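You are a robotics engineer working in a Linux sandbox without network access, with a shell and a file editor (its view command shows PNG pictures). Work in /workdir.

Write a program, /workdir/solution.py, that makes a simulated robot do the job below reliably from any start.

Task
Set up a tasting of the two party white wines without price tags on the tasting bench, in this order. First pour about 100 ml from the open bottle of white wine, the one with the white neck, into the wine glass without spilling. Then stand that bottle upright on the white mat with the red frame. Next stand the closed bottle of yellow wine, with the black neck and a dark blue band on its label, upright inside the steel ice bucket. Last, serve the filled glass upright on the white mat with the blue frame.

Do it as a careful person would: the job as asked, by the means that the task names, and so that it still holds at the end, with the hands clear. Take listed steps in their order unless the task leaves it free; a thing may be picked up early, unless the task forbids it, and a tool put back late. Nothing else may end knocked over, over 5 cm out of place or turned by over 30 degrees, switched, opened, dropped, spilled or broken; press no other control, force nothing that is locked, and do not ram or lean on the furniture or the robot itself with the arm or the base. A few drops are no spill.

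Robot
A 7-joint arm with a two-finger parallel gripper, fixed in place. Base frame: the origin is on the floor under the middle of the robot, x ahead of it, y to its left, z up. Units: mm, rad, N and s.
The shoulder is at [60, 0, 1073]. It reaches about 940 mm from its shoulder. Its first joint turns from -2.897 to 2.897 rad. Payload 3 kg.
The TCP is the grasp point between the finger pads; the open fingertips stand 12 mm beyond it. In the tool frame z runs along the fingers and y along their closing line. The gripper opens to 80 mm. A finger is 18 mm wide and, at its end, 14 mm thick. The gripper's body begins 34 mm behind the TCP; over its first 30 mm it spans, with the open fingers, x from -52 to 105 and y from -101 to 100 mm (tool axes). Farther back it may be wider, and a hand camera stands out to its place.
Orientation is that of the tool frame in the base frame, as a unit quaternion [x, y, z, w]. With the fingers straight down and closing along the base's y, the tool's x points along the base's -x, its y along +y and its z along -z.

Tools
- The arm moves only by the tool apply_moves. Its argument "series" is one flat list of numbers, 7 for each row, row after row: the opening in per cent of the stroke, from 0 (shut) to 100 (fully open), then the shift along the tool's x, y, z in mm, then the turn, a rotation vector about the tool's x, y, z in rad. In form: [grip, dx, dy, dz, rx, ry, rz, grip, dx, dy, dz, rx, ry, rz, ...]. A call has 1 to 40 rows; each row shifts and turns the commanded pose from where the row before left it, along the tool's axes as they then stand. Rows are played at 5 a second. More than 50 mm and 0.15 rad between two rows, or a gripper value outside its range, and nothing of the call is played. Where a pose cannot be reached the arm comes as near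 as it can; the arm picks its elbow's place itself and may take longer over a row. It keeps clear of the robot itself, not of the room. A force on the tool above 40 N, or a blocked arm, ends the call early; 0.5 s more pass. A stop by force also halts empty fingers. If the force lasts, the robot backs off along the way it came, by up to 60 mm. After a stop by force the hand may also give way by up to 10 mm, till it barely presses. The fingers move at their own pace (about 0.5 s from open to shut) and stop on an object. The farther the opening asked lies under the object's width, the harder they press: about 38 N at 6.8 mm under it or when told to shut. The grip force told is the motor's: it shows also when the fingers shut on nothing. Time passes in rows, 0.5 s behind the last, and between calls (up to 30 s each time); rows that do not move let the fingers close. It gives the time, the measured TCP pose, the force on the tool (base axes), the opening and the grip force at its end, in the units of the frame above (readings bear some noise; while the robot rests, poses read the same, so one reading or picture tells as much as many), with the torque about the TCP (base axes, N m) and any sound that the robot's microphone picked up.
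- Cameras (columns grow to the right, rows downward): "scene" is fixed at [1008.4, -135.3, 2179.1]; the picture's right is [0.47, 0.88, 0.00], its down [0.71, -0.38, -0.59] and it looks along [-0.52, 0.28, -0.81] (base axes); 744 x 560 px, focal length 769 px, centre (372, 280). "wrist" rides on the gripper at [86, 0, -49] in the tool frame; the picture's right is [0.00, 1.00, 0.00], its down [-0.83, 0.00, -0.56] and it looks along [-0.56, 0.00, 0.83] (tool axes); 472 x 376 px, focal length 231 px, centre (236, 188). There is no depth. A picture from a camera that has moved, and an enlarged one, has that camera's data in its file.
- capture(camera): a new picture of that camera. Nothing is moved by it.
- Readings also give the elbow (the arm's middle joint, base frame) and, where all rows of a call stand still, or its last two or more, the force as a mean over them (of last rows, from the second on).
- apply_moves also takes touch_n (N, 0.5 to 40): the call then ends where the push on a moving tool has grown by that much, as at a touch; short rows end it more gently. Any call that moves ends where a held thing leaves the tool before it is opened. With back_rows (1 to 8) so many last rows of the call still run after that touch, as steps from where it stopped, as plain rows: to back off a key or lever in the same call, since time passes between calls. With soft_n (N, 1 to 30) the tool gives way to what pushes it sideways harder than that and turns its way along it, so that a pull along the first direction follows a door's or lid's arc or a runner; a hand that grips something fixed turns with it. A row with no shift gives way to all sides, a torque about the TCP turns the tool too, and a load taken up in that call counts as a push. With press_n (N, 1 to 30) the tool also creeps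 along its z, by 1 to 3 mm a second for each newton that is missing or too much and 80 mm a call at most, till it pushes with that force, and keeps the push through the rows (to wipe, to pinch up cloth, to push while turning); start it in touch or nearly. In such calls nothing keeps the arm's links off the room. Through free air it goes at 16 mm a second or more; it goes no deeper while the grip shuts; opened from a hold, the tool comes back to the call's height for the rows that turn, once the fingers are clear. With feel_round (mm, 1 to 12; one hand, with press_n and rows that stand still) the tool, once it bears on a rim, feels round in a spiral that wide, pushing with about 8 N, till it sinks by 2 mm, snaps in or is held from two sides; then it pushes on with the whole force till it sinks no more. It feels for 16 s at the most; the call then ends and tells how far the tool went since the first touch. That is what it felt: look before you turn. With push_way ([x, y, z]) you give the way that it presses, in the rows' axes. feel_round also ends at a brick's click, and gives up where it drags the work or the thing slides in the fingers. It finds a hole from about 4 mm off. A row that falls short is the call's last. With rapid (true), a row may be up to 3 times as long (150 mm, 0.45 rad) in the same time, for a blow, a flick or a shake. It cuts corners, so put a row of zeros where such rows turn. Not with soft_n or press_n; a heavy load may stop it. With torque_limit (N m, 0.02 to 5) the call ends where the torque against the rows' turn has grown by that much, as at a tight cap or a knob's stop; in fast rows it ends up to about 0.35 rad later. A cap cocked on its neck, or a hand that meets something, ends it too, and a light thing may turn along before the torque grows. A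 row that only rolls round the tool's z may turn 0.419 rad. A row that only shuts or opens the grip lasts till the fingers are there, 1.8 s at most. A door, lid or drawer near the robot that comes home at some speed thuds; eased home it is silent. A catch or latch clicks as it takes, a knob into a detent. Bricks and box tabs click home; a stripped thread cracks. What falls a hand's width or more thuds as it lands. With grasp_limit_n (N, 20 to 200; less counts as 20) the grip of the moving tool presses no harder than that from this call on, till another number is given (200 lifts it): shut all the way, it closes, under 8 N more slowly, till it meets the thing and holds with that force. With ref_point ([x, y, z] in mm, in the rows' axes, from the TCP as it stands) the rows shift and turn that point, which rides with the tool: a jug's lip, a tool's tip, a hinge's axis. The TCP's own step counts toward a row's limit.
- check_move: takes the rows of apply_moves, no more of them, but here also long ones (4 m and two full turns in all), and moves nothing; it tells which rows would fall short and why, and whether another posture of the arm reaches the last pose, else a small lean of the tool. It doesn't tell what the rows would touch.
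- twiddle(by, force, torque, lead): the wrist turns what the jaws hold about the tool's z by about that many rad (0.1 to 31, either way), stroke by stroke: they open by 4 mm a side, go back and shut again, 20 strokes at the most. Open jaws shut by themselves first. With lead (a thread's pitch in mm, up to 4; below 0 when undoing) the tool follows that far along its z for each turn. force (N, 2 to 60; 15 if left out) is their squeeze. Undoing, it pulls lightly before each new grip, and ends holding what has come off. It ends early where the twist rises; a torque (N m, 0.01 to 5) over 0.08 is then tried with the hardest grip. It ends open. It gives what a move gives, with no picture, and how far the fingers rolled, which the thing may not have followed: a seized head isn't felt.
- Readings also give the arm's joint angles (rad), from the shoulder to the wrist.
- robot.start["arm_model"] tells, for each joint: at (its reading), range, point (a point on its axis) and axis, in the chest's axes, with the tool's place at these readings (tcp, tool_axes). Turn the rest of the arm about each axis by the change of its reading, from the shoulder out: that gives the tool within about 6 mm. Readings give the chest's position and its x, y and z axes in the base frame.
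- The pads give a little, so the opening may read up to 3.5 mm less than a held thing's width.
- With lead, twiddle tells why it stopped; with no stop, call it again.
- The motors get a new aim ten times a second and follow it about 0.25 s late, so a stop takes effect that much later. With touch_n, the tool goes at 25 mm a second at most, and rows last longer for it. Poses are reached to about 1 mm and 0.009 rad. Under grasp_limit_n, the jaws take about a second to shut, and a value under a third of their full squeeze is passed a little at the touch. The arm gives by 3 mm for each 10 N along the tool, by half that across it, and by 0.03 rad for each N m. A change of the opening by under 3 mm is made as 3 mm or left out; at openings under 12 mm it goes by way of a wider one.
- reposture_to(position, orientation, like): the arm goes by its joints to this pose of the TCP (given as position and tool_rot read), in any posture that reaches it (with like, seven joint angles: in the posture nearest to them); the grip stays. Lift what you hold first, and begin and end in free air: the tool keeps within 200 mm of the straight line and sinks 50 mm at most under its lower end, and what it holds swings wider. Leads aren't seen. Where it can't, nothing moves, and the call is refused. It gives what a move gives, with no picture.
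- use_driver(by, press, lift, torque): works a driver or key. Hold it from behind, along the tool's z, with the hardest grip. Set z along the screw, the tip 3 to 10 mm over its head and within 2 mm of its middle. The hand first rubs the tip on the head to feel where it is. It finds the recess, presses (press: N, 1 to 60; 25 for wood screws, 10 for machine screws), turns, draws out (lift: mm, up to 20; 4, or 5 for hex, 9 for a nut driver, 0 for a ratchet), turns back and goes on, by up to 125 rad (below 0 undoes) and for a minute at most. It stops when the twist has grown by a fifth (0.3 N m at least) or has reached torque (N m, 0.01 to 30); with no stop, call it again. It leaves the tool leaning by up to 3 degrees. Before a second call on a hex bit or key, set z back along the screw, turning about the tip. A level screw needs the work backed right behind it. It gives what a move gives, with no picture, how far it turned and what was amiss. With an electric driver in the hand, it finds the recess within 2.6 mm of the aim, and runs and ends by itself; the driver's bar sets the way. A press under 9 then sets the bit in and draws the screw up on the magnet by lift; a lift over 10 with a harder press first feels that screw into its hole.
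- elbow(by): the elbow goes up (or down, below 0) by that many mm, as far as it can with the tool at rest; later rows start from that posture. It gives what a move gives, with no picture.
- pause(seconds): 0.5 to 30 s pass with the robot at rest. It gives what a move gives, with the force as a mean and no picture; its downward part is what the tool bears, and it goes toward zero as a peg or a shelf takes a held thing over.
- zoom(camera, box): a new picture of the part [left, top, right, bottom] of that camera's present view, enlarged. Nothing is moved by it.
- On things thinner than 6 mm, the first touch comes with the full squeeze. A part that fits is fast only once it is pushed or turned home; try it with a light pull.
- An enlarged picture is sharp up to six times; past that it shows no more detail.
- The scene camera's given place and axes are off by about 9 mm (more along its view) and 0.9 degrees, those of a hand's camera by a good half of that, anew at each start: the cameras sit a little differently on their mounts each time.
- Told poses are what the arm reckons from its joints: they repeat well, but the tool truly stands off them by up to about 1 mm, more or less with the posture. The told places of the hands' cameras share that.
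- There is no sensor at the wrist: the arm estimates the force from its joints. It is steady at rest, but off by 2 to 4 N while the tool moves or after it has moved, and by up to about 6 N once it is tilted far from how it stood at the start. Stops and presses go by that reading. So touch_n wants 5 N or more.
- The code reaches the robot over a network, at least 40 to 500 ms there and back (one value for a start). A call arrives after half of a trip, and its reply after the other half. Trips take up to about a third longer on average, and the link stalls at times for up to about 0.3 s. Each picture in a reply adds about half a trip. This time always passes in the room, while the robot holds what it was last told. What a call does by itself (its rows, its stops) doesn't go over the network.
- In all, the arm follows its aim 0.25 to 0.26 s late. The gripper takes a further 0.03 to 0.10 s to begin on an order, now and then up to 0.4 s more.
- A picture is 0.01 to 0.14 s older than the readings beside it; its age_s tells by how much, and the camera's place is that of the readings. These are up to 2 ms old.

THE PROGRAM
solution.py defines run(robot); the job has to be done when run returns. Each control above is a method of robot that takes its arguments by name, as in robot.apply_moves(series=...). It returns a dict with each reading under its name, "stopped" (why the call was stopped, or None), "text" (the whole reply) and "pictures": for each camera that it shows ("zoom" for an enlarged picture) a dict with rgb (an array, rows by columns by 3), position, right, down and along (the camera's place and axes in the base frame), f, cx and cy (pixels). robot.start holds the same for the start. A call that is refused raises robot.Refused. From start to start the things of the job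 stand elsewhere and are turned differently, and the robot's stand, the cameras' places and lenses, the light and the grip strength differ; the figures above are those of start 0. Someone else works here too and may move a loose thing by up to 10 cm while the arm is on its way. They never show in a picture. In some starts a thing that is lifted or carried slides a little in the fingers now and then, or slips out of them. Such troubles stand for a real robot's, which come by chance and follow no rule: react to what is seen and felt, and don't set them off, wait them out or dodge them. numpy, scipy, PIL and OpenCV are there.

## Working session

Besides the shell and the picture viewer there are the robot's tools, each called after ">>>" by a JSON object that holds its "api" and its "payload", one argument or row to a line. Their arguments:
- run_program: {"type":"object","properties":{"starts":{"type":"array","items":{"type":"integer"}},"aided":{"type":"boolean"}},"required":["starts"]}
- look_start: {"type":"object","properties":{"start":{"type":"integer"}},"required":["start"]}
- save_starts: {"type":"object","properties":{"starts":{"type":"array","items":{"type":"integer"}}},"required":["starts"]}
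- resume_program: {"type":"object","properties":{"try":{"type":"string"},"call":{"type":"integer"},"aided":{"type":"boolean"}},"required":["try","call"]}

Start 0 reads:
time_s: 0.0
position: [116.8, 394.0, 1382.9]
tool_rot: [0.001, 1.0, 0.0, 0.0]
wrist_force: [0.0, 0.0, 0.0]
ft_torque: [0.0, 0.0, 0.0]
width: 79.9
grip_force: 0.0
joint angles: [1.283, -0.36, 0.103, 1.628, 0.037, 1.869, 1.391]
elbow: [41.9, -30.0, 1397.9]
chest position: [0.1, 0.1, 1073.0]
chest axes: [[1.0, 0.0, 0.0], [0.0, 1.0, 0.0], [0.0, 0.0, 1.0]]
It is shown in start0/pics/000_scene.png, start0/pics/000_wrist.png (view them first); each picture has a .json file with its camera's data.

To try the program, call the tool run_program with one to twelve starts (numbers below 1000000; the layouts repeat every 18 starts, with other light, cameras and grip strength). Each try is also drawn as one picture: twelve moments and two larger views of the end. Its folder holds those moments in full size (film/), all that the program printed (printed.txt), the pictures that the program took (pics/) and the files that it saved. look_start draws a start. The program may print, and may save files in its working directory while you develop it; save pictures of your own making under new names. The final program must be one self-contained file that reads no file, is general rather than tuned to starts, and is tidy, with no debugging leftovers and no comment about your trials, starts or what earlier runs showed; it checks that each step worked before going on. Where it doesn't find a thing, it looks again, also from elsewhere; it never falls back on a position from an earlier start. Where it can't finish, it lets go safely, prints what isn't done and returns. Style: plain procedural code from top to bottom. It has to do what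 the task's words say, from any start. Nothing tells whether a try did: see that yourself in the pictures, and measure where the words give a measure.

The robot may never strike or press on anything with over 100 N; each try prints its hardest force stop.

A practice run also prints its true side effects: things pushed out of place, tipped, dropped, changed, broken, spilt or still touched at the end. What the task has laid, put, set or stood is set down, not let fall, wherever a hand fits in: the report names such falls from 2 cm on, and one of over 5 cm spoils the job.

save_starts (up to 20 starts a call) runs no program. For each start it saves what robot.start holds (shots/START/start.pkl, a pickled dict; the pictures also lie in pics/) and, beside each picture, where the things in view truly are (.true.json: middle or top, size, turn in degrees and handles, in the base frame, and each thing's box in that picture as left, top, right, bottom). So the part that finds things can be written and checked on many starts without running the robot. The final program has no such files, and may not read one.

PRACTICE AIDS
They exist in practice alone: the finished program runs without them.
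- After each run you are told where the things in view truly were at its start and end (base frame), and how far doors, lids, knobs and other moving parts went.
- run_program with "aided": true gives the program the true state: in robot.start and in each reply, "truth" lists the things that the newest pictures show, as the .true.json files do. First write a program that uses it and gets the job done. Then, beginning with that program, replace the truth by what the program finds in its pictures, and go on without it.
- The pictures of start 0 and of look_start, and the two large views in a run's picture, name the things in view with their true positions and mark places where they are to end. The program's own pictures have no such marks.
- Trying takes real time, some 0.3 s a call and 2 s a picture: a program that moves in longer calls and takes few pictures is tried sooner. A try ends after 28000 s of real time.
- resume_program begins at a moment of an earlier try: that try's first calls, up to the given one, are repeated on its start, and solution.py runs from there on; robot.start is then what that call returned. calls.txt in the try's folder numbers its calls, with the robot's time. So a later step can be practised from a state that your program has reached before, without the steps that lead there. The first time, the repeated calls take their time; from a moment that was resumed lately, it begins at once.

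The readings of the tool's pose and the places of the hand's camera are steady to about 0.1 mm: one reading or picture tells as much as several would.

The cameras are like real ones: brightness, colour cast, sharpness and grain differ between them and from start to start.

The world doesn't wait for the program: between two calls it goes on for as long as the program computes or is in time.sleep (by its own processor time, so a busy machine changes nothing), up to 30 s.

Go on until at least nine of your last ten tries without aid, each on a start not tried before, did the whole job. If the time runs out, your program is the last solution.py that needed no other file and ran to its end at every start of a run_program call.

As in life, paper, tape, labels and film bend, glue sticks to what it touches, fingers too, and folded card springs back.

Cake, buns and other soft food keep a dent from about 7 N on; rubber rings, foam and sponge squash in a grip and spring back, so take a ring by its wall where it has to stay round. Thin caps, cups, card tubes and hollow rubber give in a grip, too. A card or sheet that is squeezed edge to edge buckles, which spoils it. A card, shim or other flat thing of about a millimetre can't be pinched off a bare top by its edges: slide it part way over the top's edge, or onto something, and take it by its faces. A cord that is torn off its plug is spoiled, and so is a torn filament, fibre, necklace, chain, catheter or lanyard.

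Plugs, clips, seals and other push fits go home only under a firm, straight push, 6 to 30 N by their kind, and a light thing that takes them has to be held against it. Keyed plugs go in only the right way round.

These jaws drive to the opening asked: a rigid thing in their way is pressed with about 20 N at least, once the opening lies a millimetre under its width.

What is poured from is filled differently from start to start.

```bash
cd /workdir; ls -laR . | head -50; cat start0/pics/*.json; nproc; free -g; python3 -c "import numpy, scipy, cv2, PIL; print(numpy.__version__, scipy.__version__, cv2.__version__, PIL.__version__)"; python3 --version; pip list 2>/dev/null
```

```text
.:
total 16
drwxr-xr-x  4 agent agent 4096 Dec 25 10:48 .
drwxr-xr-x 22 root  root  4096 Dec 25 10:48 ..
drwxr-xr-x  2 agent agent 4096 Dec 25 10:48 pics
drwxr-xr-x  3 agent agent 4096 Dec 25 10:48 start0

./pics:
total 8
drwxr-xr-x 2 agent agent 4096 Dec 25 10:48 .
drwxr-xr-x 4 agent agent 4096 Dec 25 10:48 ..

./start0:
total 12
drwxr-xr-x 3 agent agent 4096 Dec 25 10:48 .
drwxr-xr-x 4 agent agent 4096 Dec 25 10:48 ..
drwxr-xr-x 2 agent agent 4096 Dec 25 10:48 pics

./start0/pics:
total 960
drwxr-xr-x 2 agent agent   4096 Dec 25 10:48 .
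drwxr-xr-x 3 agent agent   4096 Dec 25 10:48 ..
-rw-r--r-- 1 agent agent    197 Jan  1  1970 000_scene.json
-rw-r--r-- 1 agent agent 672566 Jan  1  1970 000_scene.png
-rw-r--r-- 1 agent agent    192 Jan  1  1970 000_wrist.json
-rw-r--r-- 1 agent agent 287630 Jan  1  1970 000_wrist.png
{"position": [1008.4, -135.3, 2179.1], "right": [0.4741, 0.8805, 0.0], "down": [0.7101, -0.3823, -0.5913], "along": [-0.5206, 0.2803, -0.8065], "f": 769.3, "cx": 372.0, "cy": 280.0, "age_s": 0.041}{"position": [29.9, 393.7, 1431.1], "right": [0.001, 1.0, 0.0005], "down": [0.8261, -0.0011, 0.5635], "along": [0.5636, -0.0002, -0.8261], "f": 231.0, "cx": 236.0, "cy": 188.0, "age_s": 0.023}2
               total        used        free      shared  buff/cache   available
Mem:               3           0           3           0           0           3
Swap:              0           0           0
2.3.5 1.16.1 4.12.0 12.3.0
Python 3.13.15
```

View /workdir/start0/pics/000_scene.png

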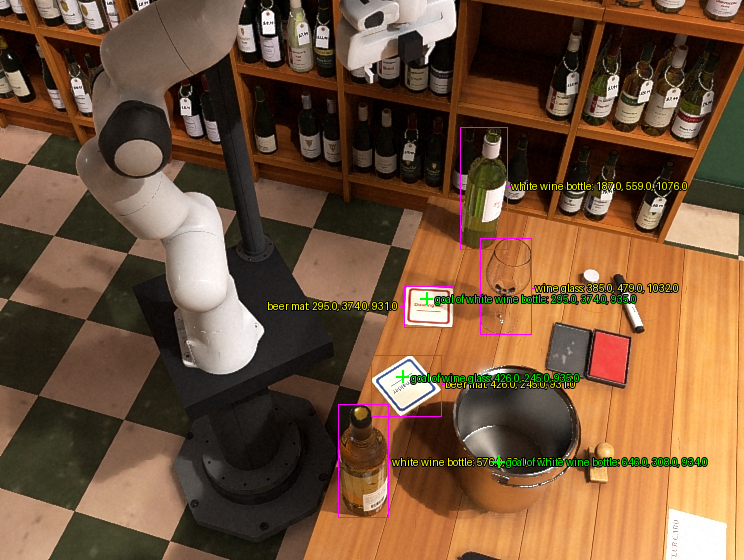

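View /workdir/start0/pics/000_wrist.png

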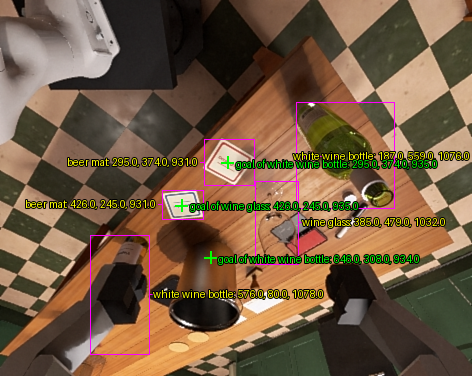

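>>> {"api": "save_starts", "payload": {
  "starts": [0,1,2,3,4,5,6,7,8,9,10,11,12,13,14,15,16,17]
}}

```text
shots/0: start.pkl, pics/000_scene.true.json, pics/000_wrist.true.json
shots/1: start.pkl, pics/000_scene.true.json, pics/000_wrist.true.json
shots/2: start.pkl, pics/000_scene.true.json, pics/000_wrist.true.json
shots/3: start.pkl, pics/000_scene.true.json, pics/000_wrist.true.json
shots/4: start.pkl, pics/000_scene.true.json, pics/000_wrist.true.json
shots/5: start.pkl, pics/000_scene.true.json, pics/000_wrist.true.json
shots/6: start.pkl, pics/000_scene.true.json, pics/000_wrist.true.json
shots/7: start.pkl, pics/000_scene.true.json, pics/000_wrist.true.json
shots/8: start.pkl, pics/000_scene.true.json, pics/000_wrist.true.json
shots/9: start.pkl, pics/000_scene.true.json, pics/000_wrist.true.json
shots/10: start.pkl, pics/000_scene.true.json, pics/000_wrist.true.json
shots/11: start.pkl, pics/000_scene.true.json, pics/000_wrist.true.json
shots/12: start.pkl, pics/000_scene.true.json, pics/000_wrist.true.json
shots/13: start.pkl, pics/000_scene.true.json, pics/000_wrist.true.json
shots/14: start.pkl, pics/000_scene.true.json, pics/000_wrist.true.json
shots/15: start.pkl, pics/000_scene.true.json, pics/000_wrist.true.json
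shots/16: start.pkl, pics/000_scene.true.json, pics/000_wrist.true.json
shots/17: start.pkl, pics/000_scene.true.json, pics/000_wrist.true.json
```

```bash
cd /workdir; ls -R shots/0; cat shots/0/pics/*.true.json; python3 -c "
import pickle
d=pickle.load(open('shots/0/start.pkl','rb'))
for k,v in d.items():
    if k=='pictures':
        for c,p in v.items(): print(c,{a:(b if a!='rgb' else b.shape) for a,b in p.items()})
    else: print(k,repr(v))
"
```

```text
shots/0:
pics
start.pkl

shots/0/pics:
000_scene.json
000_scene.png
000_scene.true.json
000_wrist.json
000_wrist.png
000_wrist.true.json
{"time_s": 0.0, "things": [{"name": "white wine bottle", "centre": [187.0, 559.0, 1076.0], "size": [75.0, 75.0, 293.0], "yaw": 136.0, "tilt": 0, "foot_top_z": [930.0, 1223.0], "box": [460, 127, 507, 249]}, {"name": "wine glass", "centre": [385.0, 479.0, 1032.0], "size": [81.0, 79.0, 205.0], "yaw": -102.0, "tilt": 0, "foot_top_z": [930.0, 1135.0], "handles": [[385.0, 479.0, 988.0]], "box": [480, 238, 531, 334]}, {"name": "beer mat", "centre": [295.0, 374.0, 931.0], "size": [94.0, 94.0, 2.0], "yaw": 57.0, "tilt": 0, "foot_top_z": [930.0, 932.0], "box": [404, 286, 453, 327]}, {"name": "white wine bottle", "centre": [576.0, 80.0, 1078.0], "size": [75.0, 75.0, 296.0], "yaw": -79.0, "tilt": 0, "foot_top_z": [930.0, 1226.0], "box": [338, 404, 388, 517]}, {"name": "ice bucket", "top": [646.0, 308.0, 934.0], "size": [116.0, 116.0], "yaw": 132.0}, {"name": "beer mat", "centre": [426.0, 245.0, 931.0], "size": [94.0, 94.0, 2.0], "yaw": -83.0, "tilt": 0, "foot_top_z": [930.0, 932.0], "box": [371, 355, 441, 416]}]}{"time_s": 0.0, "things": [{"name": "white wine bottle", "centre": [187.0, 559.0, 1076.0], "size": [75.0, 75.0, 293.0], "yaw": 136.0, "tilt": 0, "foot_top_z": [930.0, 1223.0], "box":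 [296, 102, 394, 208]}, {"name": "wine glass", "centre": [385.0, 479.0, 1032.0], "size": [81.0, 79.0, 205.0], "yaw": -102.0, "tilt": 0, "foot_top_z": [930.0, 1135.0], "handles": [[385.0, 479.0, 988.0]], "box": [255, 181, 298, 264]}, {"name": "beer mat", "centre": [295.0, 374.0, 931.0], "size": [94.0, 94.0, 2.0], "yaw": 57.0, "tilt": 0, "foot_top_z": [930.0, 932.0], "box": [204, 139, 254, 185]}, {"name": "white wine bottle", "centre": [576.0, 80.0, 1078.0], "size": [75.0, 75.0, 296.0], "yaw": -79.0, "tilt": 0, "foot_top_z": [930.0, 1226.0], "box": [90, 235, 149, 354]}, {"name": "ice bucket", "top": [646.0, 308.0, 934.0], "size": [116.0, 116.0], "yaw": 132.0}, {"name": "beer mat", "centre": [426.0, 245.0, 931.0], "size": [94.0, 94.0, 2.0], "yaw": -83.0, "tilt": 0, "foot_top_z": [930.0, 932.0], "box": [162, 190, 203, 219]}]}stopped None
text 'time_s: 0.0\nposition: [116.8, 394.0, 1382.9]\ntool_rot: [0.001, 1.0, 0.0, 0.0]\nwrist_force: [0.0, 0.0, 0.0]\nft_torque: [0.0, 0.0, 0.0]\nwidth: 79.9\ngrip_force: 0.0\njoint angles: [1.283, -0.36, 0.103, 1.628, 0.037, 1.869, 1.391]\nelbow: [41.9, -30.0, 1397.9]\nchest position: [0.1, 0.1, 1073.0]\nchest axes: [[1.0, 0.0, 0.0], [0.0, 1.0, 0.0], [0.0, 0.0, 1.0]]'
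time_s 0.0
position [116.8, 394.0, 1382.9]
tool_rot [0.001, 1.0, 0.0, 0.0]
wrist_force [0.0, 0.0, 0.0]
ft_torque [0.0, 0.0, 0.0]
width 79.9
grip_force 0.0
joint angles [1.283, -0.36, 0.103, 1.628, 0.037, 1.869, 1.391]
elbow [41.9, -30.0, 1397.9]
chest position [0.1, 0.1, 1073.0]
chest axes [[1.0, 0.0, 0.0], [0.0, 1.0, 0.0], [0.0, 0.0, 1.0]]
scene {'position': array([1008.4, -135.3, 2179.1]), 'right': array([0.4741, 0.8805, 0.    ]), 'down': array([ 0.7101, -0.3823, -0.5913]), 'along': array([-0.5206,  0.2803, -0.8065]), 'f': 769.3, 'cx': 372.0, 'cy': 280.0, 'age_s': 0.041, 'rgb': (560, 744, 3)}
wrist {'position': array([  29.9,  393.7, 1431.1]), 'right': array([1.e-03, 1.e+00, 5.e-04]), 'down': array([ 0.8261, -0.0011,  0.5635]), 'along': array([ 5.636e-01, -2.000e-04, -8.261e-01]), 'f': 231.0, 'cx': 236.0, 'cy': 188.0, 'age_s': 0.023, 'rgb': (376, 472, 3)}
arm_model {'at': [1.28334, -0.35867, 0.10228, 1.62822, 0.03718, 1.86995, 1.39173], 'range': [[-2.86234, 2.86234], [-1.72788, 1.72788], [-2.86234, 2.86234], [0.10472, 3.03687], [-2.86234, 2.86234], [-0.57596, 3.12414], [-3.64774, 2.07694]], 'point': [[60.0, 0.0, 0.0], [60.0, 0.0, 0.0], [28.5, -106.4, 295.9], [42.3, -30.3, 324.7], [100.8, 307.3, 516.7], [100.8, 307.3, 516.7], [116.7, 393.9, 409.7]], 'axis': [[0.0, 0.0, 1.0], [-0.959, 0.2836, 0.0], [-0.0996, -0.3366, 0.9364], [-0.981, 0.1905, -0.0358], [0.1717, 0.94, 0.2948], [-0.9837, 0.1799, -0.0004], [0.0004, 0.0001, -1.0]], 'slides': [False, False, False, False, False, False, False], 'tcp': [116.7, 393.9, 309.7], 'tool_axes': [[-1.0, 0.0017, -0.0004], [0.0017, 1.0, 0.0001], [0.0004, 0.0001, -1.0]]}
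```

```bash
cd /workdir; python3 -c "
import pickle,json
import numpy as np
from PIL import Image
for s in range(18):
    d=pickle.load(open(f'shots/{s}/start.pkl','rb'))
    print('==',s,d['position'],d['tool_rot'],d['joint angles'],d['chest position'],d['arm_model']['point'][0])
    p=d['pictures']['scene']; print('  cam',p['position'],p['along'],p['f'],p['rgb'].shape, 'wrist f',d['pictures']['wrist']['f'], d['pictures']['wrist']['rgb'].shape)
    t=json.load(open(f'shots/{s}/pics/000_scene.true.json'))
    for th in t['things']:
        print('    ',th['name'],th.get('centre',th.get('top')),th['size'],th['yaw'],th.get('foot_top_z'),th.get('handles',''))
for g in range(3):
    im=Image.new('RGB',(744*3,560*2))
    for i in range(6):
        d=pickle.load(open(f'shots/{g*6+i}/start.pkl','rb'))
        im.paste(Image.fromarray(d['pictures']['scene']['rgb']),(744*(i%3),560*(i//3)))
    im.save(f'pics/m{g}.png')
"
```

```text
== 0 [116.8, 394.0, 1382.9] [0.001, 1.0, 0.0, 0.0] [1.283, -0.36, 0.103, 1.628, 0.037, 1.869, 1.391] [0.1, 0.1, 1073.0] [60.0, 0.0, 0.0]
  cam [1008.4 -135.3 2179.1] [-0.5206  0.2803 -0.8065] 769.3 (560, 744, 3) wrist f 231.0 (376, 472, 3)
     white wine bottle [187.0, 559.0, 1076.0] [75.0, 75.0, 293.0] 136.0 [930.0, 1223.0] 
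     wine glass [385.0, 479.0, 1032.0] [81.0, 79.0, 205.0] -102.0 [930.0, 1135.0] [[385.0, 479.0, 988.0]]
     beer mat [295.0, 374.0, 931.0] [94.0, 94.0, 2.0] 57.0 [930.0, 932.0] 
     white wine bottle [576.0, 80.0, 1078.0] [75.0, 75.0, 296.0] -79.0 [930.0, 1226.0] 
     ice bucket [646.0, 308.0, 934.0] [116.0, 116.0] 132.0 None 
     beer mat [426.0, 245.0, 931.0] [94.0, 94.0, 2.0] -83.0 [930.0, 932.0] 
== 1 [293.1, 276.9, 1402.3] [0.0, 1.0, 0.0, 0.0] [0.702, -0.429, 0.108, 1.63, 0.047, 1.937, 0.817] [0.0, 0.1, 1073.0] [60.0, 0.0, 0.0]
  cam [ 340.  1080.  1638.2] [-0.0751 -0.8244 -0.5609] 554.7 (560, 744, 3) wrist f 231.0 (376, 472, 3)
     white wine bottle [84.0, 521.0, 1076.0] [75.0, 75.0, 293.0] 136.0 [930.0, 1223.0] 
     wine glass [329.0, 356.0, 1032.0] [81.0, 79.0, 205.0] -169.0 [930.0, 1135.0] [[329.0, 356.0, 988.0]]
     beer mat [327.0, 602.0, 931.0] [94.0, 94.0, 2.0] 15.0 [930.0, 932.0] 
     white wine bottle [617.0, 62.0, 1078.0] [75.0, 75.0, 296.0] -71.0 [930.0, 1226.0] 
     beer mat [467.0, 448.0, 931.0] [94.0, 94.0, 2.0] 146.0 [930.0, 932.0] 
== 2 [155.2, 298.5, 1470.3] [0.0, 1.0, -0.001, 0.0] [1.129, -0.407, 0.075, 1.388, 0.037, 2.159, 1.218] [-0.0, 0.0, 1073.0] [60.0, 0.0, 0.0]
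  cam [6.0060e+02 1.8000e+00 1.9191e+03] [-0.4128  0.4054 -0.8156] 597.5 (560, 744, 3) wrist f 231.0 (376, 472, 3)
     white wine bottle [132.0, 622.0, 1076.0] [75.0, 75.0, 293.0] -115.0 [930.0, 1223.0] 
     wine glass [277.0, 600.0, 1032.0] [81.0, 79.0, 205.0] -26.0 [930.0, 1135.0] [[277.0, 600.0, 988.0]]
     beer mat [350.0, 735.0, 931.0] [94.0, 94.0, 2.0] 43.0 [930.0, 932.0] 
     white wine bottle [451.0, 191.0, 1078.0] [75.0, 75.0, 296.0] -165.0 [930.0, 1226.0] 
     ice bucket [525.0, 386.0, 934.0] [116.0, 116.0] 57.0 None 
     beer mat [287.0, 335.0, 931.0] [94.0, 94.0, 2.0] 127.0 [930.0, 932.0] 
== 3 [432.6, 131.4, 1367.4] [0.0, 1.0, 0.001, 0.002] [0.194, -0.393, 0.101, 1.703, 0.042, 1.826, 0.298] [-0.0, -0.1, 1073.2] [60.0, 0.0, 0.0]
  cam [ 896.6  235.2 1925.2] [-0.5331 -0.0835 -0.8419] 543.1 (560, 744, 3) wrist f 231.0 (376, 472, 3)
     white wine bottle [134.0, 476.0, 1076.0] [75.0, 75.0, 293.0] -7.0 [930.0, 1223.0] 
     wine glass [257.0, 339.0, 1032.0] [81.0, 79.0, 205.0] 30.0 [930.0, 1135.0] [[257.0, 339.0, 988.0]]
     beer mat [241.0, 535.0, 931.0] [94.0, 94.0, 2.0] 20.0 [930.0, 932.0] 
     white wine bottle [566.0, -1.0, 1078.0] [75.0, 75.0, 296.0] 155.0 [930.0, 1226.0] 
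     ice bucket [641.0, 222.0, 934.0] [116.0, 116.0] 135.0 None 
     beer mat [374.0, 435.0, 931.0] [94.0, 94.0, 2.0] 35.0 [930.0, 932.0] Traceback (most recent call last):
  File "<string>", line 11, in <module>
    print('    ',th['name'],th.get('centre',th.get('top')),th['size'],th['yaw'],th.get('foot_top_z'),th.get('handles',''))
                                                           ~~^^^^^^^^
KeyError: 'size'
```

```bash
cd /workdir; python3 -c "
import pickle,json
import numpy as np
from PIL import Image
for s in range(18):
    d=pickle.load(open(f'shots/{s}/start.pkl','rb'))
    print('==',s,d['position'],d['joint angles'])
    p=d['pictures']['scene']; print('  cam',p['position'].tolist(),p['along'],p['f'])
    seen=[]
    for c in ['scene','wrist']:
      t=json.load(open(f'shots/{s}/pics/000_{c}.true.json'))
      for th in t['things']:
        k=(th['name'],th.get('centre',th.get('top')))
        if k in seen: continue
        seen.append(k)
        if 'size' not in th: print('    ',th); continue
        print('    ',c[0],th['name'],th.get('centre',th.get('top')),th['size'],th['yaw'],th.get('foot_top_z'))
for g in range(5):
    im=Image.new('RGB',(744*2,560*2))
    for i in range(4):
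        if g*4+i>17: break
        d=pickle.load(open(f'shots/{g*4+i}/start.pkl','rb'))
        im.paste(Image.fromarray(d['pictures']['scene']['rgb']),(744*(i%2),560*(i//2)))
    im.save(f'pics/m{g}.png')
"
```

```text
== 0 [116.8, 394.0, 1382.9] [1.283, -0.36, 0.103, 1.628, 0.037, 1.869, 1.391]
  cam [1008.4, -135.3, 2179.1] [-0.5206  0.2803 -0.8065] 769.3
     s white wine bottle [187.0, 559.0, 1076.0] [75.0, 75.0, 293.0] 136.0 [930.0, 1223.0]
     s wine glass [385.0, 479.0, 1032.0] [81.0, 79.0, 205.0] -102.0 [930.0, 1135.0]
     s beer mat [295.0, 374.0, 931.0] [94.0, 94.0, 2.0] 57.0 [930.0, 932.0]
     s white wine bottle [576.0, 80.0, 1078.0] [75.0, 75.0, 296.0] -79.0 [930.0, 1226.0]
     s ice bucket [646.0, 308.0, 934.0] [116.0, 116.0] 132.0 None
     s beer mat [426.0, 245.0, 931.0] [94.0, 94.0, 2.0] -83.0 [930.0, 932.0]
== 1 [293.1, 276.9, 1402.3] [0.702, -0.429, 0.108, 1.63, 0.047, 1.937, 0.817]
  cam [340.0, 1080.0, 1638.2] [-0.0751 -0.8244 -0.5609] 554.7
     s white wine bottle [84.0, 521.0, 1076.0] [75.0, 75.0, 293.0] 136.0 [930.0, 1223.0]
     s wine glass [329.0, 356.0, 1032.0] [81.0, 79.0, 205.0] -169.0 [930.0, 1135.0]
     s beer mat [327.0, 602.0, 931.0] [94.0, 94.0, 2.0] 15.0 [930.0, 932.0]
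     s white wine bottle [617.0, 62.0, 1078.0] [75.0, 75.0, 296.0] -71.0 [930.0, 1226.0]
     s beer mat [467.0, 448.0, 931.0] [94.0, 94.0, 2.0] 146.0 [930.0, 932.0]
== 2 [155.2, 298.5, 1470.3] [1.129, -0.407, 0.075, 1.388, 0.037, 2.159, 1.218]
  cam [600.6, 1.8, 1919.1] [-0.4128  0.4054 -0.8156] 597.5
     s white wine bottle [132.0, 622.0, 1076.0] [75.0, 75.0, 293.0] -115.0 [930.0, 1223.0]
     s wine glass [277.0, 600.0, 1032.0] [81.0, 79.0, 205.0] -26.0 [930.0, 1135.0]
     s beer mat [350.0, 735.0, 931.0] [94.0, 94.0, 2.0] 43.0 [930.0, 932.0]
     s white wine bottle [451.0, 191.0, 1078.0] [75.0, 75.0, 296.0] -165.0 [930.0, 1226.0]
     s ice bucket [525.0, 386.0, 934.0] [116.0, 116.0] 57.0 None
     s beer mat [287.0, 335.0, 931.0] [94.0, 94.0, 2.0] 127.0 [930.0, 932.0]
== 3 [432.6, 131.4, 1367.4] [0.194, -0.393, 0.101, 1.703, 0.042, 1.826, 0.298]
  cam [896.6, 235.2, 1925.2] [-0.5331 -0.0835 -0.8419] 543.1
     s white wine bottle [134.0, 476.0, 1076.0] [75.0, 75.0, 293.0] -7.0 [930.0, 1223.0]
     s wine glass [257.0, 339.0, 1032.0] [81.0, 79.0, 205.0] 30.0 [930.0, 1135.0]
     s beer mat [241.0, 535.0, 931.0] [94.0, 94.0, 2.0] 20.0 [930.0, 932.0]
     s white wine bottle [566.0, -1.0, 1078.0] [75.0, 75.0, 296.0] 155.0 [930.0, 1226.0]
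     s ice bucket [641.0, 222.0, 934.0] [116.0, 116.0] 135.0 None
     s beer mat [374.0, 435.0, 931.0] [94.0, 94.0, 2.0] 35.0 [930.0, 932.0]
     {'name': 'ice bucket handle', 'centre': [687.0, 266.0, 1097.0], 'handles': [[712.0, 293.0, 1095.0]], 'moves': 'turns', 'axis': [-0.71, 0.71, 0.0], 'pivot': [641.0, 222.0, 1100.0], 'now': 93.0, 'shut_open': [93.0, -93.0], 'box': [336, 394, 459, 503]}
     s ice bucket [641.0, 222.0, 1025.0] [190.0, 187.0, 190.0] 135.0 [930.0, 1120.0]
== 4 [365.9, 204.5, 1389.7] [0.419, -0.435, 0.112, 1.672, 0.049, 1.901, 0.536]
  cam [-228.3, 461.8, 1950.8] [ 0.5047 -0.2255 -0.8333] 660.3
     s white wine bottle [142.0, 448.0, 1076.0] [75.0, 75.0, 293.0] 47.0 [930.0, 1223.0]
     s wine glass [398.0, 375.0, 1032.0] [81.0, 79.0, 205.0] 24.0 [930.0, 1135.0]
     s beer mat [193.0, 547.0, 931.0] [94.0, 94.0, 2.0] -81.0 [930.0, 932.0]
     s white wine bottle [399.0, 173.0, 1078.0] [75.0, 75.0, 296.0] -30.0 [930.0, 1226.0]
     s beer mat [219.0, 354.0, 931.0] [94.0, 94.0, 2.0] -134.0 [930.0, 932.0]
     {'name': 'ice bucket handle', 'centre': [614.0, 287.0, 1097.0], 'handles': [[639.0, 314.0, 1095.0]], 'moves': 'turns', 'axis': [-0.71, 0.71, 0.0], 'pivot': [568.0, 243.0, 1100.0], 'now': 93.0, 'shut_open': [93.0, -93.0], 'box': [240, 150, 276, 199]}
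     s ice bucket [568.0, 243.0, 1025.0] [190.0, 187.0, 190.0] 135.0 [930.0, 1120.0]
== 5 [114.7, 315.7, 1475.9] [1.192, -0.375, 0.122, 1.339, 0.054, 2.175, 1.335]
  cam [-238.0, 709.9, 1752.0] [ 0.6682 -0.3518 -0.6555] 710.3
     s white wine bottle [227.0, 592.0, 1076.0] [75.0, 75.0, 293.0] -12.0 [930.0, 1223.0]
     s wine glass [383.0, 553.0, 1032.0] [81.0, 79.0, 205.0] -136.0 [930.0, 1135.0]
     s beer mat [403.0, 711.0, 931.0] [94.0, 94.0, 2.0] 125.0 [930.0, 932.0]
     s white wine bottle [538.0, 197.0, 1078.0] [75.0, 75.0, 296.0] -134.0 [930.0, 1226.0]
     s beer mat [443.0, 443.0, 931.0] [94.0, 94.0, 2.0] -5.0 [930.0, 932.0]
== 6 [80.8, 325.9, 1441.2] [1.173, -0.456, 0.192, 1.518, 0.096, 2.07, 1.391]
  cam [899.8, 474.8, 1932.7] [-0.558  -0.1224 -0.8208] 496.6
     s white wine bottle [180.0, 520.0, 1076.0] [75.0, 75.0, 293.0] -53.0 [930.0, 1223.0]
     s wine glass [334.0, 404.0, 1032.0] [81.0, 79.0, 205.0] -117.0 [930.0, 1135.0]
     s beer mat [257.0, 689.0, 931.0] [94.0, 94.0, 2.0] -43.0 [930.0, 932.0]
     s white wine bottle [500.0, 228.0, 1078.0] [75.0, 75.0, 296.0] -124.0 [930.0, 1226.0]
     s ice bucket [649.0, 395.0, 934.0] [116.0, 116.0] 135.0 None
     s beer mat [414.0, 470.0, 931.0] [94.0, 94.0, 2.0] -137.0 [930.0, 932.0]
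== 7 [135.4, 307.3, 1447.4] [1.026, -0.468, 0.169, 1.508, 0.087, 2.093, 1.22]
  cam [910.2, 397.5, 1813.9] [-0.6591 -0.1038 -0.7449] 537.5
     s white wine bottle [73.0, 573.0, 1076.0] [75.0, 75.0, 293.0] 7.0 [930.0, 1223.0]
     s wine glass [425.0, 435.0, 1032.0] [81.0, 79.0, 205.0] 47.0 [930.0, 1135.0]
     s beer mat [214.0, 643.0, 931.0] [94.0, 94.0, 2.0] 18.0 [930.0, 932.0]
     s white wine bottle [397.0, 167.0, 1078.0] [75.0, 75.0, 296.0] 141.0 [930.0, 1226.0]
     s ice bucket [532.0, 330.0, 934.0] [116.0, 116.0] 135.0 None
     s beer mat [315.0, 390.0, 931.0] [94.0, 94.0, 2.0] -63.0 [930.0, 932.0]
== 8 [353.3, 127.2, 1424.7] [0.145, -0.506, 0.147, 1.616, 0.079, 2.026, 0.309]
  cam [1004.8, 461.2, 2164.3] [-0.5873 -0.0769 -0.8057] 740.7
     s white wine bottle [47.0, 518.0, 1076.0] [75.0, 75.0, 293.0] 153.0 [930.0, 1223.0]
     s wine glass [143.0, 595.0, 1032.0] [81.0, 79.0, 205.0] 122.0 [930.0, 1135.0]
     s beer mat [274.0, 682.0, 931.0] [94.0, 94.0, 2.0] -87.0 [930.0, 932.0]
     s white wine bottle [308.0, 233.0, 1078.0] [75.0, 75.0, 296.0] 131.0 [930.0, 1226.0]
     s ice bucket [501.0, 362.0, 934.0] [116.0, 116.0] 135.0 None
     s beer mat [199.0, 375.0, 931.0] [94.0, 94.0, 2.0] -48.0 [930.0, 932.0]
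== 9 [313.0, 122.5, 1471.6] [0.075, -0.501, 0.185, 1.442, 0.108, 2.19, 0.304]
  cam [-84.1, 621.4, 1949.5] [ 0.4722 -0.3143 -0.8235] 735.0
     s white wine bottle [216.0, 532.0, 1076.0] [75.0, 75.0, 293.0] 96.0 [930.0, 1223.0]
     s wine glass [329.0, 459.0, 1032.0] [81.0, 79.0, 205.0] 145.0 [930.0, 1135.0]
     s beer mat [409.0, 659.0, 931.0] [94.0, 94.0, 2.0] 154.0 [930.0, 932.0]
     s white wine bottle [495.0, 197.0, 1078.0] [75.0, 75.0, 296.0] -74.0 [930.0, 1226.0]
     s beer mat [305.0, 327.0, 931.0] [94.0, 94.0, 2.0] 131.0 [930.0, 932.0]
== 10 [258.7, 318.7, 1427.8] [0.874, -0.339, 0.094, 1.473, 0.035, 2.004, 0.977]
  cam [861.7, -165.6, 1757.0] [-0.5553  0.5459 -0.6274] 601.0
     s white wine bottle [192.0, 542.0, 1076.0] [75.0, 75.0, 293.0] -5.0 [930.0, 1223.0]
     s wine glass [410.0, 556.0, 1032.0] [81.0, 79.0, 205.0] 39.0 [930.0, 1135.0]
     s beer mat [273.0, 648.0, 931.0] [94.0, 94.0, 2.0] -131.0 [930.0, 932.0]
     s white wine bottle [602.0, 141.0, 1078.0] [75.0, 75.0, 296.0] 88.0 [930.0, 1226.0]
     s beer mat [391.0, 401.0, 931.0] [94.0, 94.0, 2.0] 138.0 [930.0, 932.0]
== 11 [385.6, -217.0, 1432.9] [-0.288, -0.286, -0.215, 1.4, -0.066, 2.021, -0.524]
  cam [533.4, 611.0, 1905.6] [-0.0648 -0.581  -0.8113] 556.9
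     s white wine bottle [604.0, 240.0, 1076.0] [75.0, 75.0, 293.0] 114.0 [930.0, 1223.0]
     s wine glass [508.0, 131.0, 1032.0] [81.0, 79.0, 205.0] 169.0 [930.0, 1135.0]
     s beer mat [705.0, 310.0, 931.0] [94.0, 94.0, 2.0] -85.0 [930.0, 932.0]
     s white wine bottle [496.0, -295.0, 1078.0] [75.0, 75.0, 296.0] -14.0 [930.0, 1226.0]
     s beer mat [560.0, -49.0, 931.0] [94.0, 94.0, 2.0] 75.0 [930.0, 932.0]
== 12 [322.2, 95.9, 1474.8] [0.024, -0.494, 0.161, 1.429, 0.094, 2.199, 0.222]
  cam [1297.4, 47.0, 1927.5] [-0.7665  0.1574 -0.6227] 731.5
     s white wine bottle [124.0, 539.0, 1076.0] [75.0, 75.0, 293.0] -63.0 [930.0, 1223.0]
     s wine glass [223.0, 440.0, 1032.0] [81.0, 79.0, 205.0] 14.0 [930.0, 1135.0]
     s beer mat [254.0, 682.0, 931.0] [94.0, 94.0, 2.0] 73.0 [930.0, 932.0]
     s white wine bottle [507.0, 103.0, 1078.0] [75.0, 75.0, 296.0] -147.0 [930.0, 1226.0]
     s beer mat [293.0, 349.0, 931.0] [94.0, 94.0, 2.0] -59.0 [930.0, 932.0]
== 13 [317.0, 207.4, 1414.8] [0.421, -0.497, 0.15, 1.641, 0.077, 1.991, 0.585]
  cam [-338.8, 397.0, 1771.1] [ 0.7312 -0.1052 -0.674 ] 581.2
     s white wine bottle [81.0, 571.0, 1076.0] [75.0, 75.0, 293.0] 25.0 [930.0, 1223.0]
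     s wine glass [426.0, 493.0, 1032.0] [81.0, 79.0, 205.0] -76.0 [930.0, 1135.0]
     s beer mat [352.0, 636.0, 931.0] [94.0, 94.0, 2.0] 51.0 [930.0, 932.0]
     s white wine bottle [607.0, 91.0, 1078.0] [75.0, 75.0, 296.0] -8.0 [930.0, 1226.0]
     s beer mat [378.0, 280.0, 931.0] [94.0, 94.0, 2.0] -41.0 [930.0, 932.0]
== 14 [361.6, 181.0, 1385.7] [0.333, -0.489, 0.127, 1.726, 0.063, 1.899, 0.466]
  cam [-221.9, 1285.2, 1860.8] [ 0.3873 -0.7015 -0.5983] 769.3
     s white wine bottle [115.0, 593.0, 1076.0] [75.0, 75.0, 293.0] 80.0 [930.0, 1223.0]
     s wine glass [188.0, 482.0, 1032.0] [81.0, 79.0, 205.0] -16.0 [930.0, 1135.0]
     s beer mat [296.0, 716.0, 931.0] [94.0, 94.0, 2.0] -154.0 [930.0, 932.0]
     s white wine bottle [563.0, 194.0, 1078.0] [75.0, 75.0, 296.0] -97.0 [930.0, 1226.0]
     s beer mat [401.0, 486.0, 931.0] [94.0, 94.0, 2.0] 120.0 [930.0, 932.0]
== 15 [123.4, 400.7, 1429.0] [1.344, -0.244, 0.052, 1.381, 0.014, 2.004, 1.401]
  cam [1029.7, 447.9, 1785.0] [-0.6945 -0.1492 -0.7038] 497.9
     s white wine bottle [154.0, 560.0, 1076.0] [75.0, 75.0, 293.0] 0.0 [930.0, 1223.0]
     s wine glass [252.0, 477.0, 1032.0] [81.0, 79.0, 205.0] -3.0 [930.0, 1135.0]
     s beer mat [308.0, 607.0, 931.0] [94.0, 94.0, 2.0] -40.0 [930.0, 932.0]
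     s white wine bottle [442.0, 179.0, 1078.0] [75.0, 75.0, 296.0] -40.0 [930.0, 1226.0]
     s ice bucket [630.0, 390.0, 934.0] [116.0, 116.0] 45.0 None
     s beer mat [320.0, 336.0, 931.0] [94.0, 94.0, 2.0] 145.0 [930.0, 932.0]
== 16 [368.9, 365.4, 1376.5] [0.798, -0.119, 0.063, 1.405, 0.007, 1.855, 0.864]
  cam [606.3, -272.5, 1749.7] [-0.2935  0.7235 -0.6249] 769.3
     s white wine bottle [112.0, 608.0, 1076.0] [75.0, 75.0, 293.0] -93.0 [930.0, 1223.0]
     s wine glass [246.0, 512.0, 1032.0] [81.0, 79.0, 205.0] -35.0 [930.0, 1135.0]
     s beer mat [250.0, 720.0, 931.0] [94.0, 94.0, 2.0] -30.0 [930.0, 932.0]
     s white wine bottle [494.0, 242.0, 1078.0] [75.0, 75.0, 296.0] 116.0 [930.0, 1226.0]
     s beer mat [356.0, 296.0, 931.0] [94.0, 94.0, 2.0] 33.0 [930.0, 932.0]
     {'name': 'ice bucket handle', 'centre': [655.0, 439.0, 1097.0], 'handles': [[685.0, 461.0, 1095.0]], 'moves': 'turns', 'axis': [-0.57, 0.82, 0.0], 'pivot': [602.0, 403.0, 1100.0], 'now': 93.0, 'shut_open': [93.0, -93.0], 'box': [626, 389, 680, 452]}
     s ice bucket [602.0, 403.0, 1025.0] [190.0, 187.0, 190.0] 125.0 [930.0, 1120.0]
== 17 [273.4, 195.2, 1459.1] [0.286, -0.522, 0.229, 1.496, 0.134, 2.154, 0.557]
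  cam [794.9, 83.2, 1797.5] [-0.645   0.2623 -0.7177] 508.4
     s white wine bottle [176.0, 715.0, 1076.0] [75.0, 75.0, 293.0] -177.0 [930.0, 1223.0]
     s wine glass [147.0, 533.0, 1032.0] [81.0, 79.0, 205.0] -51.0 [930.0, 1135.0]
     s beer mat [299.0, 670.0, 931.0] [94.0, 94.0, 2.0] -43.0 [930.0, 932.0]
     s white wine bottle [339.0, 218.0, 1078.0] [75.0, 75.0, 296.0] -96.0 [930.0, 1226.0]
     s beer mat [215.0, 393.0, 931.0] [94.0, 94.0, 2.0] -89.0 [930.0, 932.0]
```

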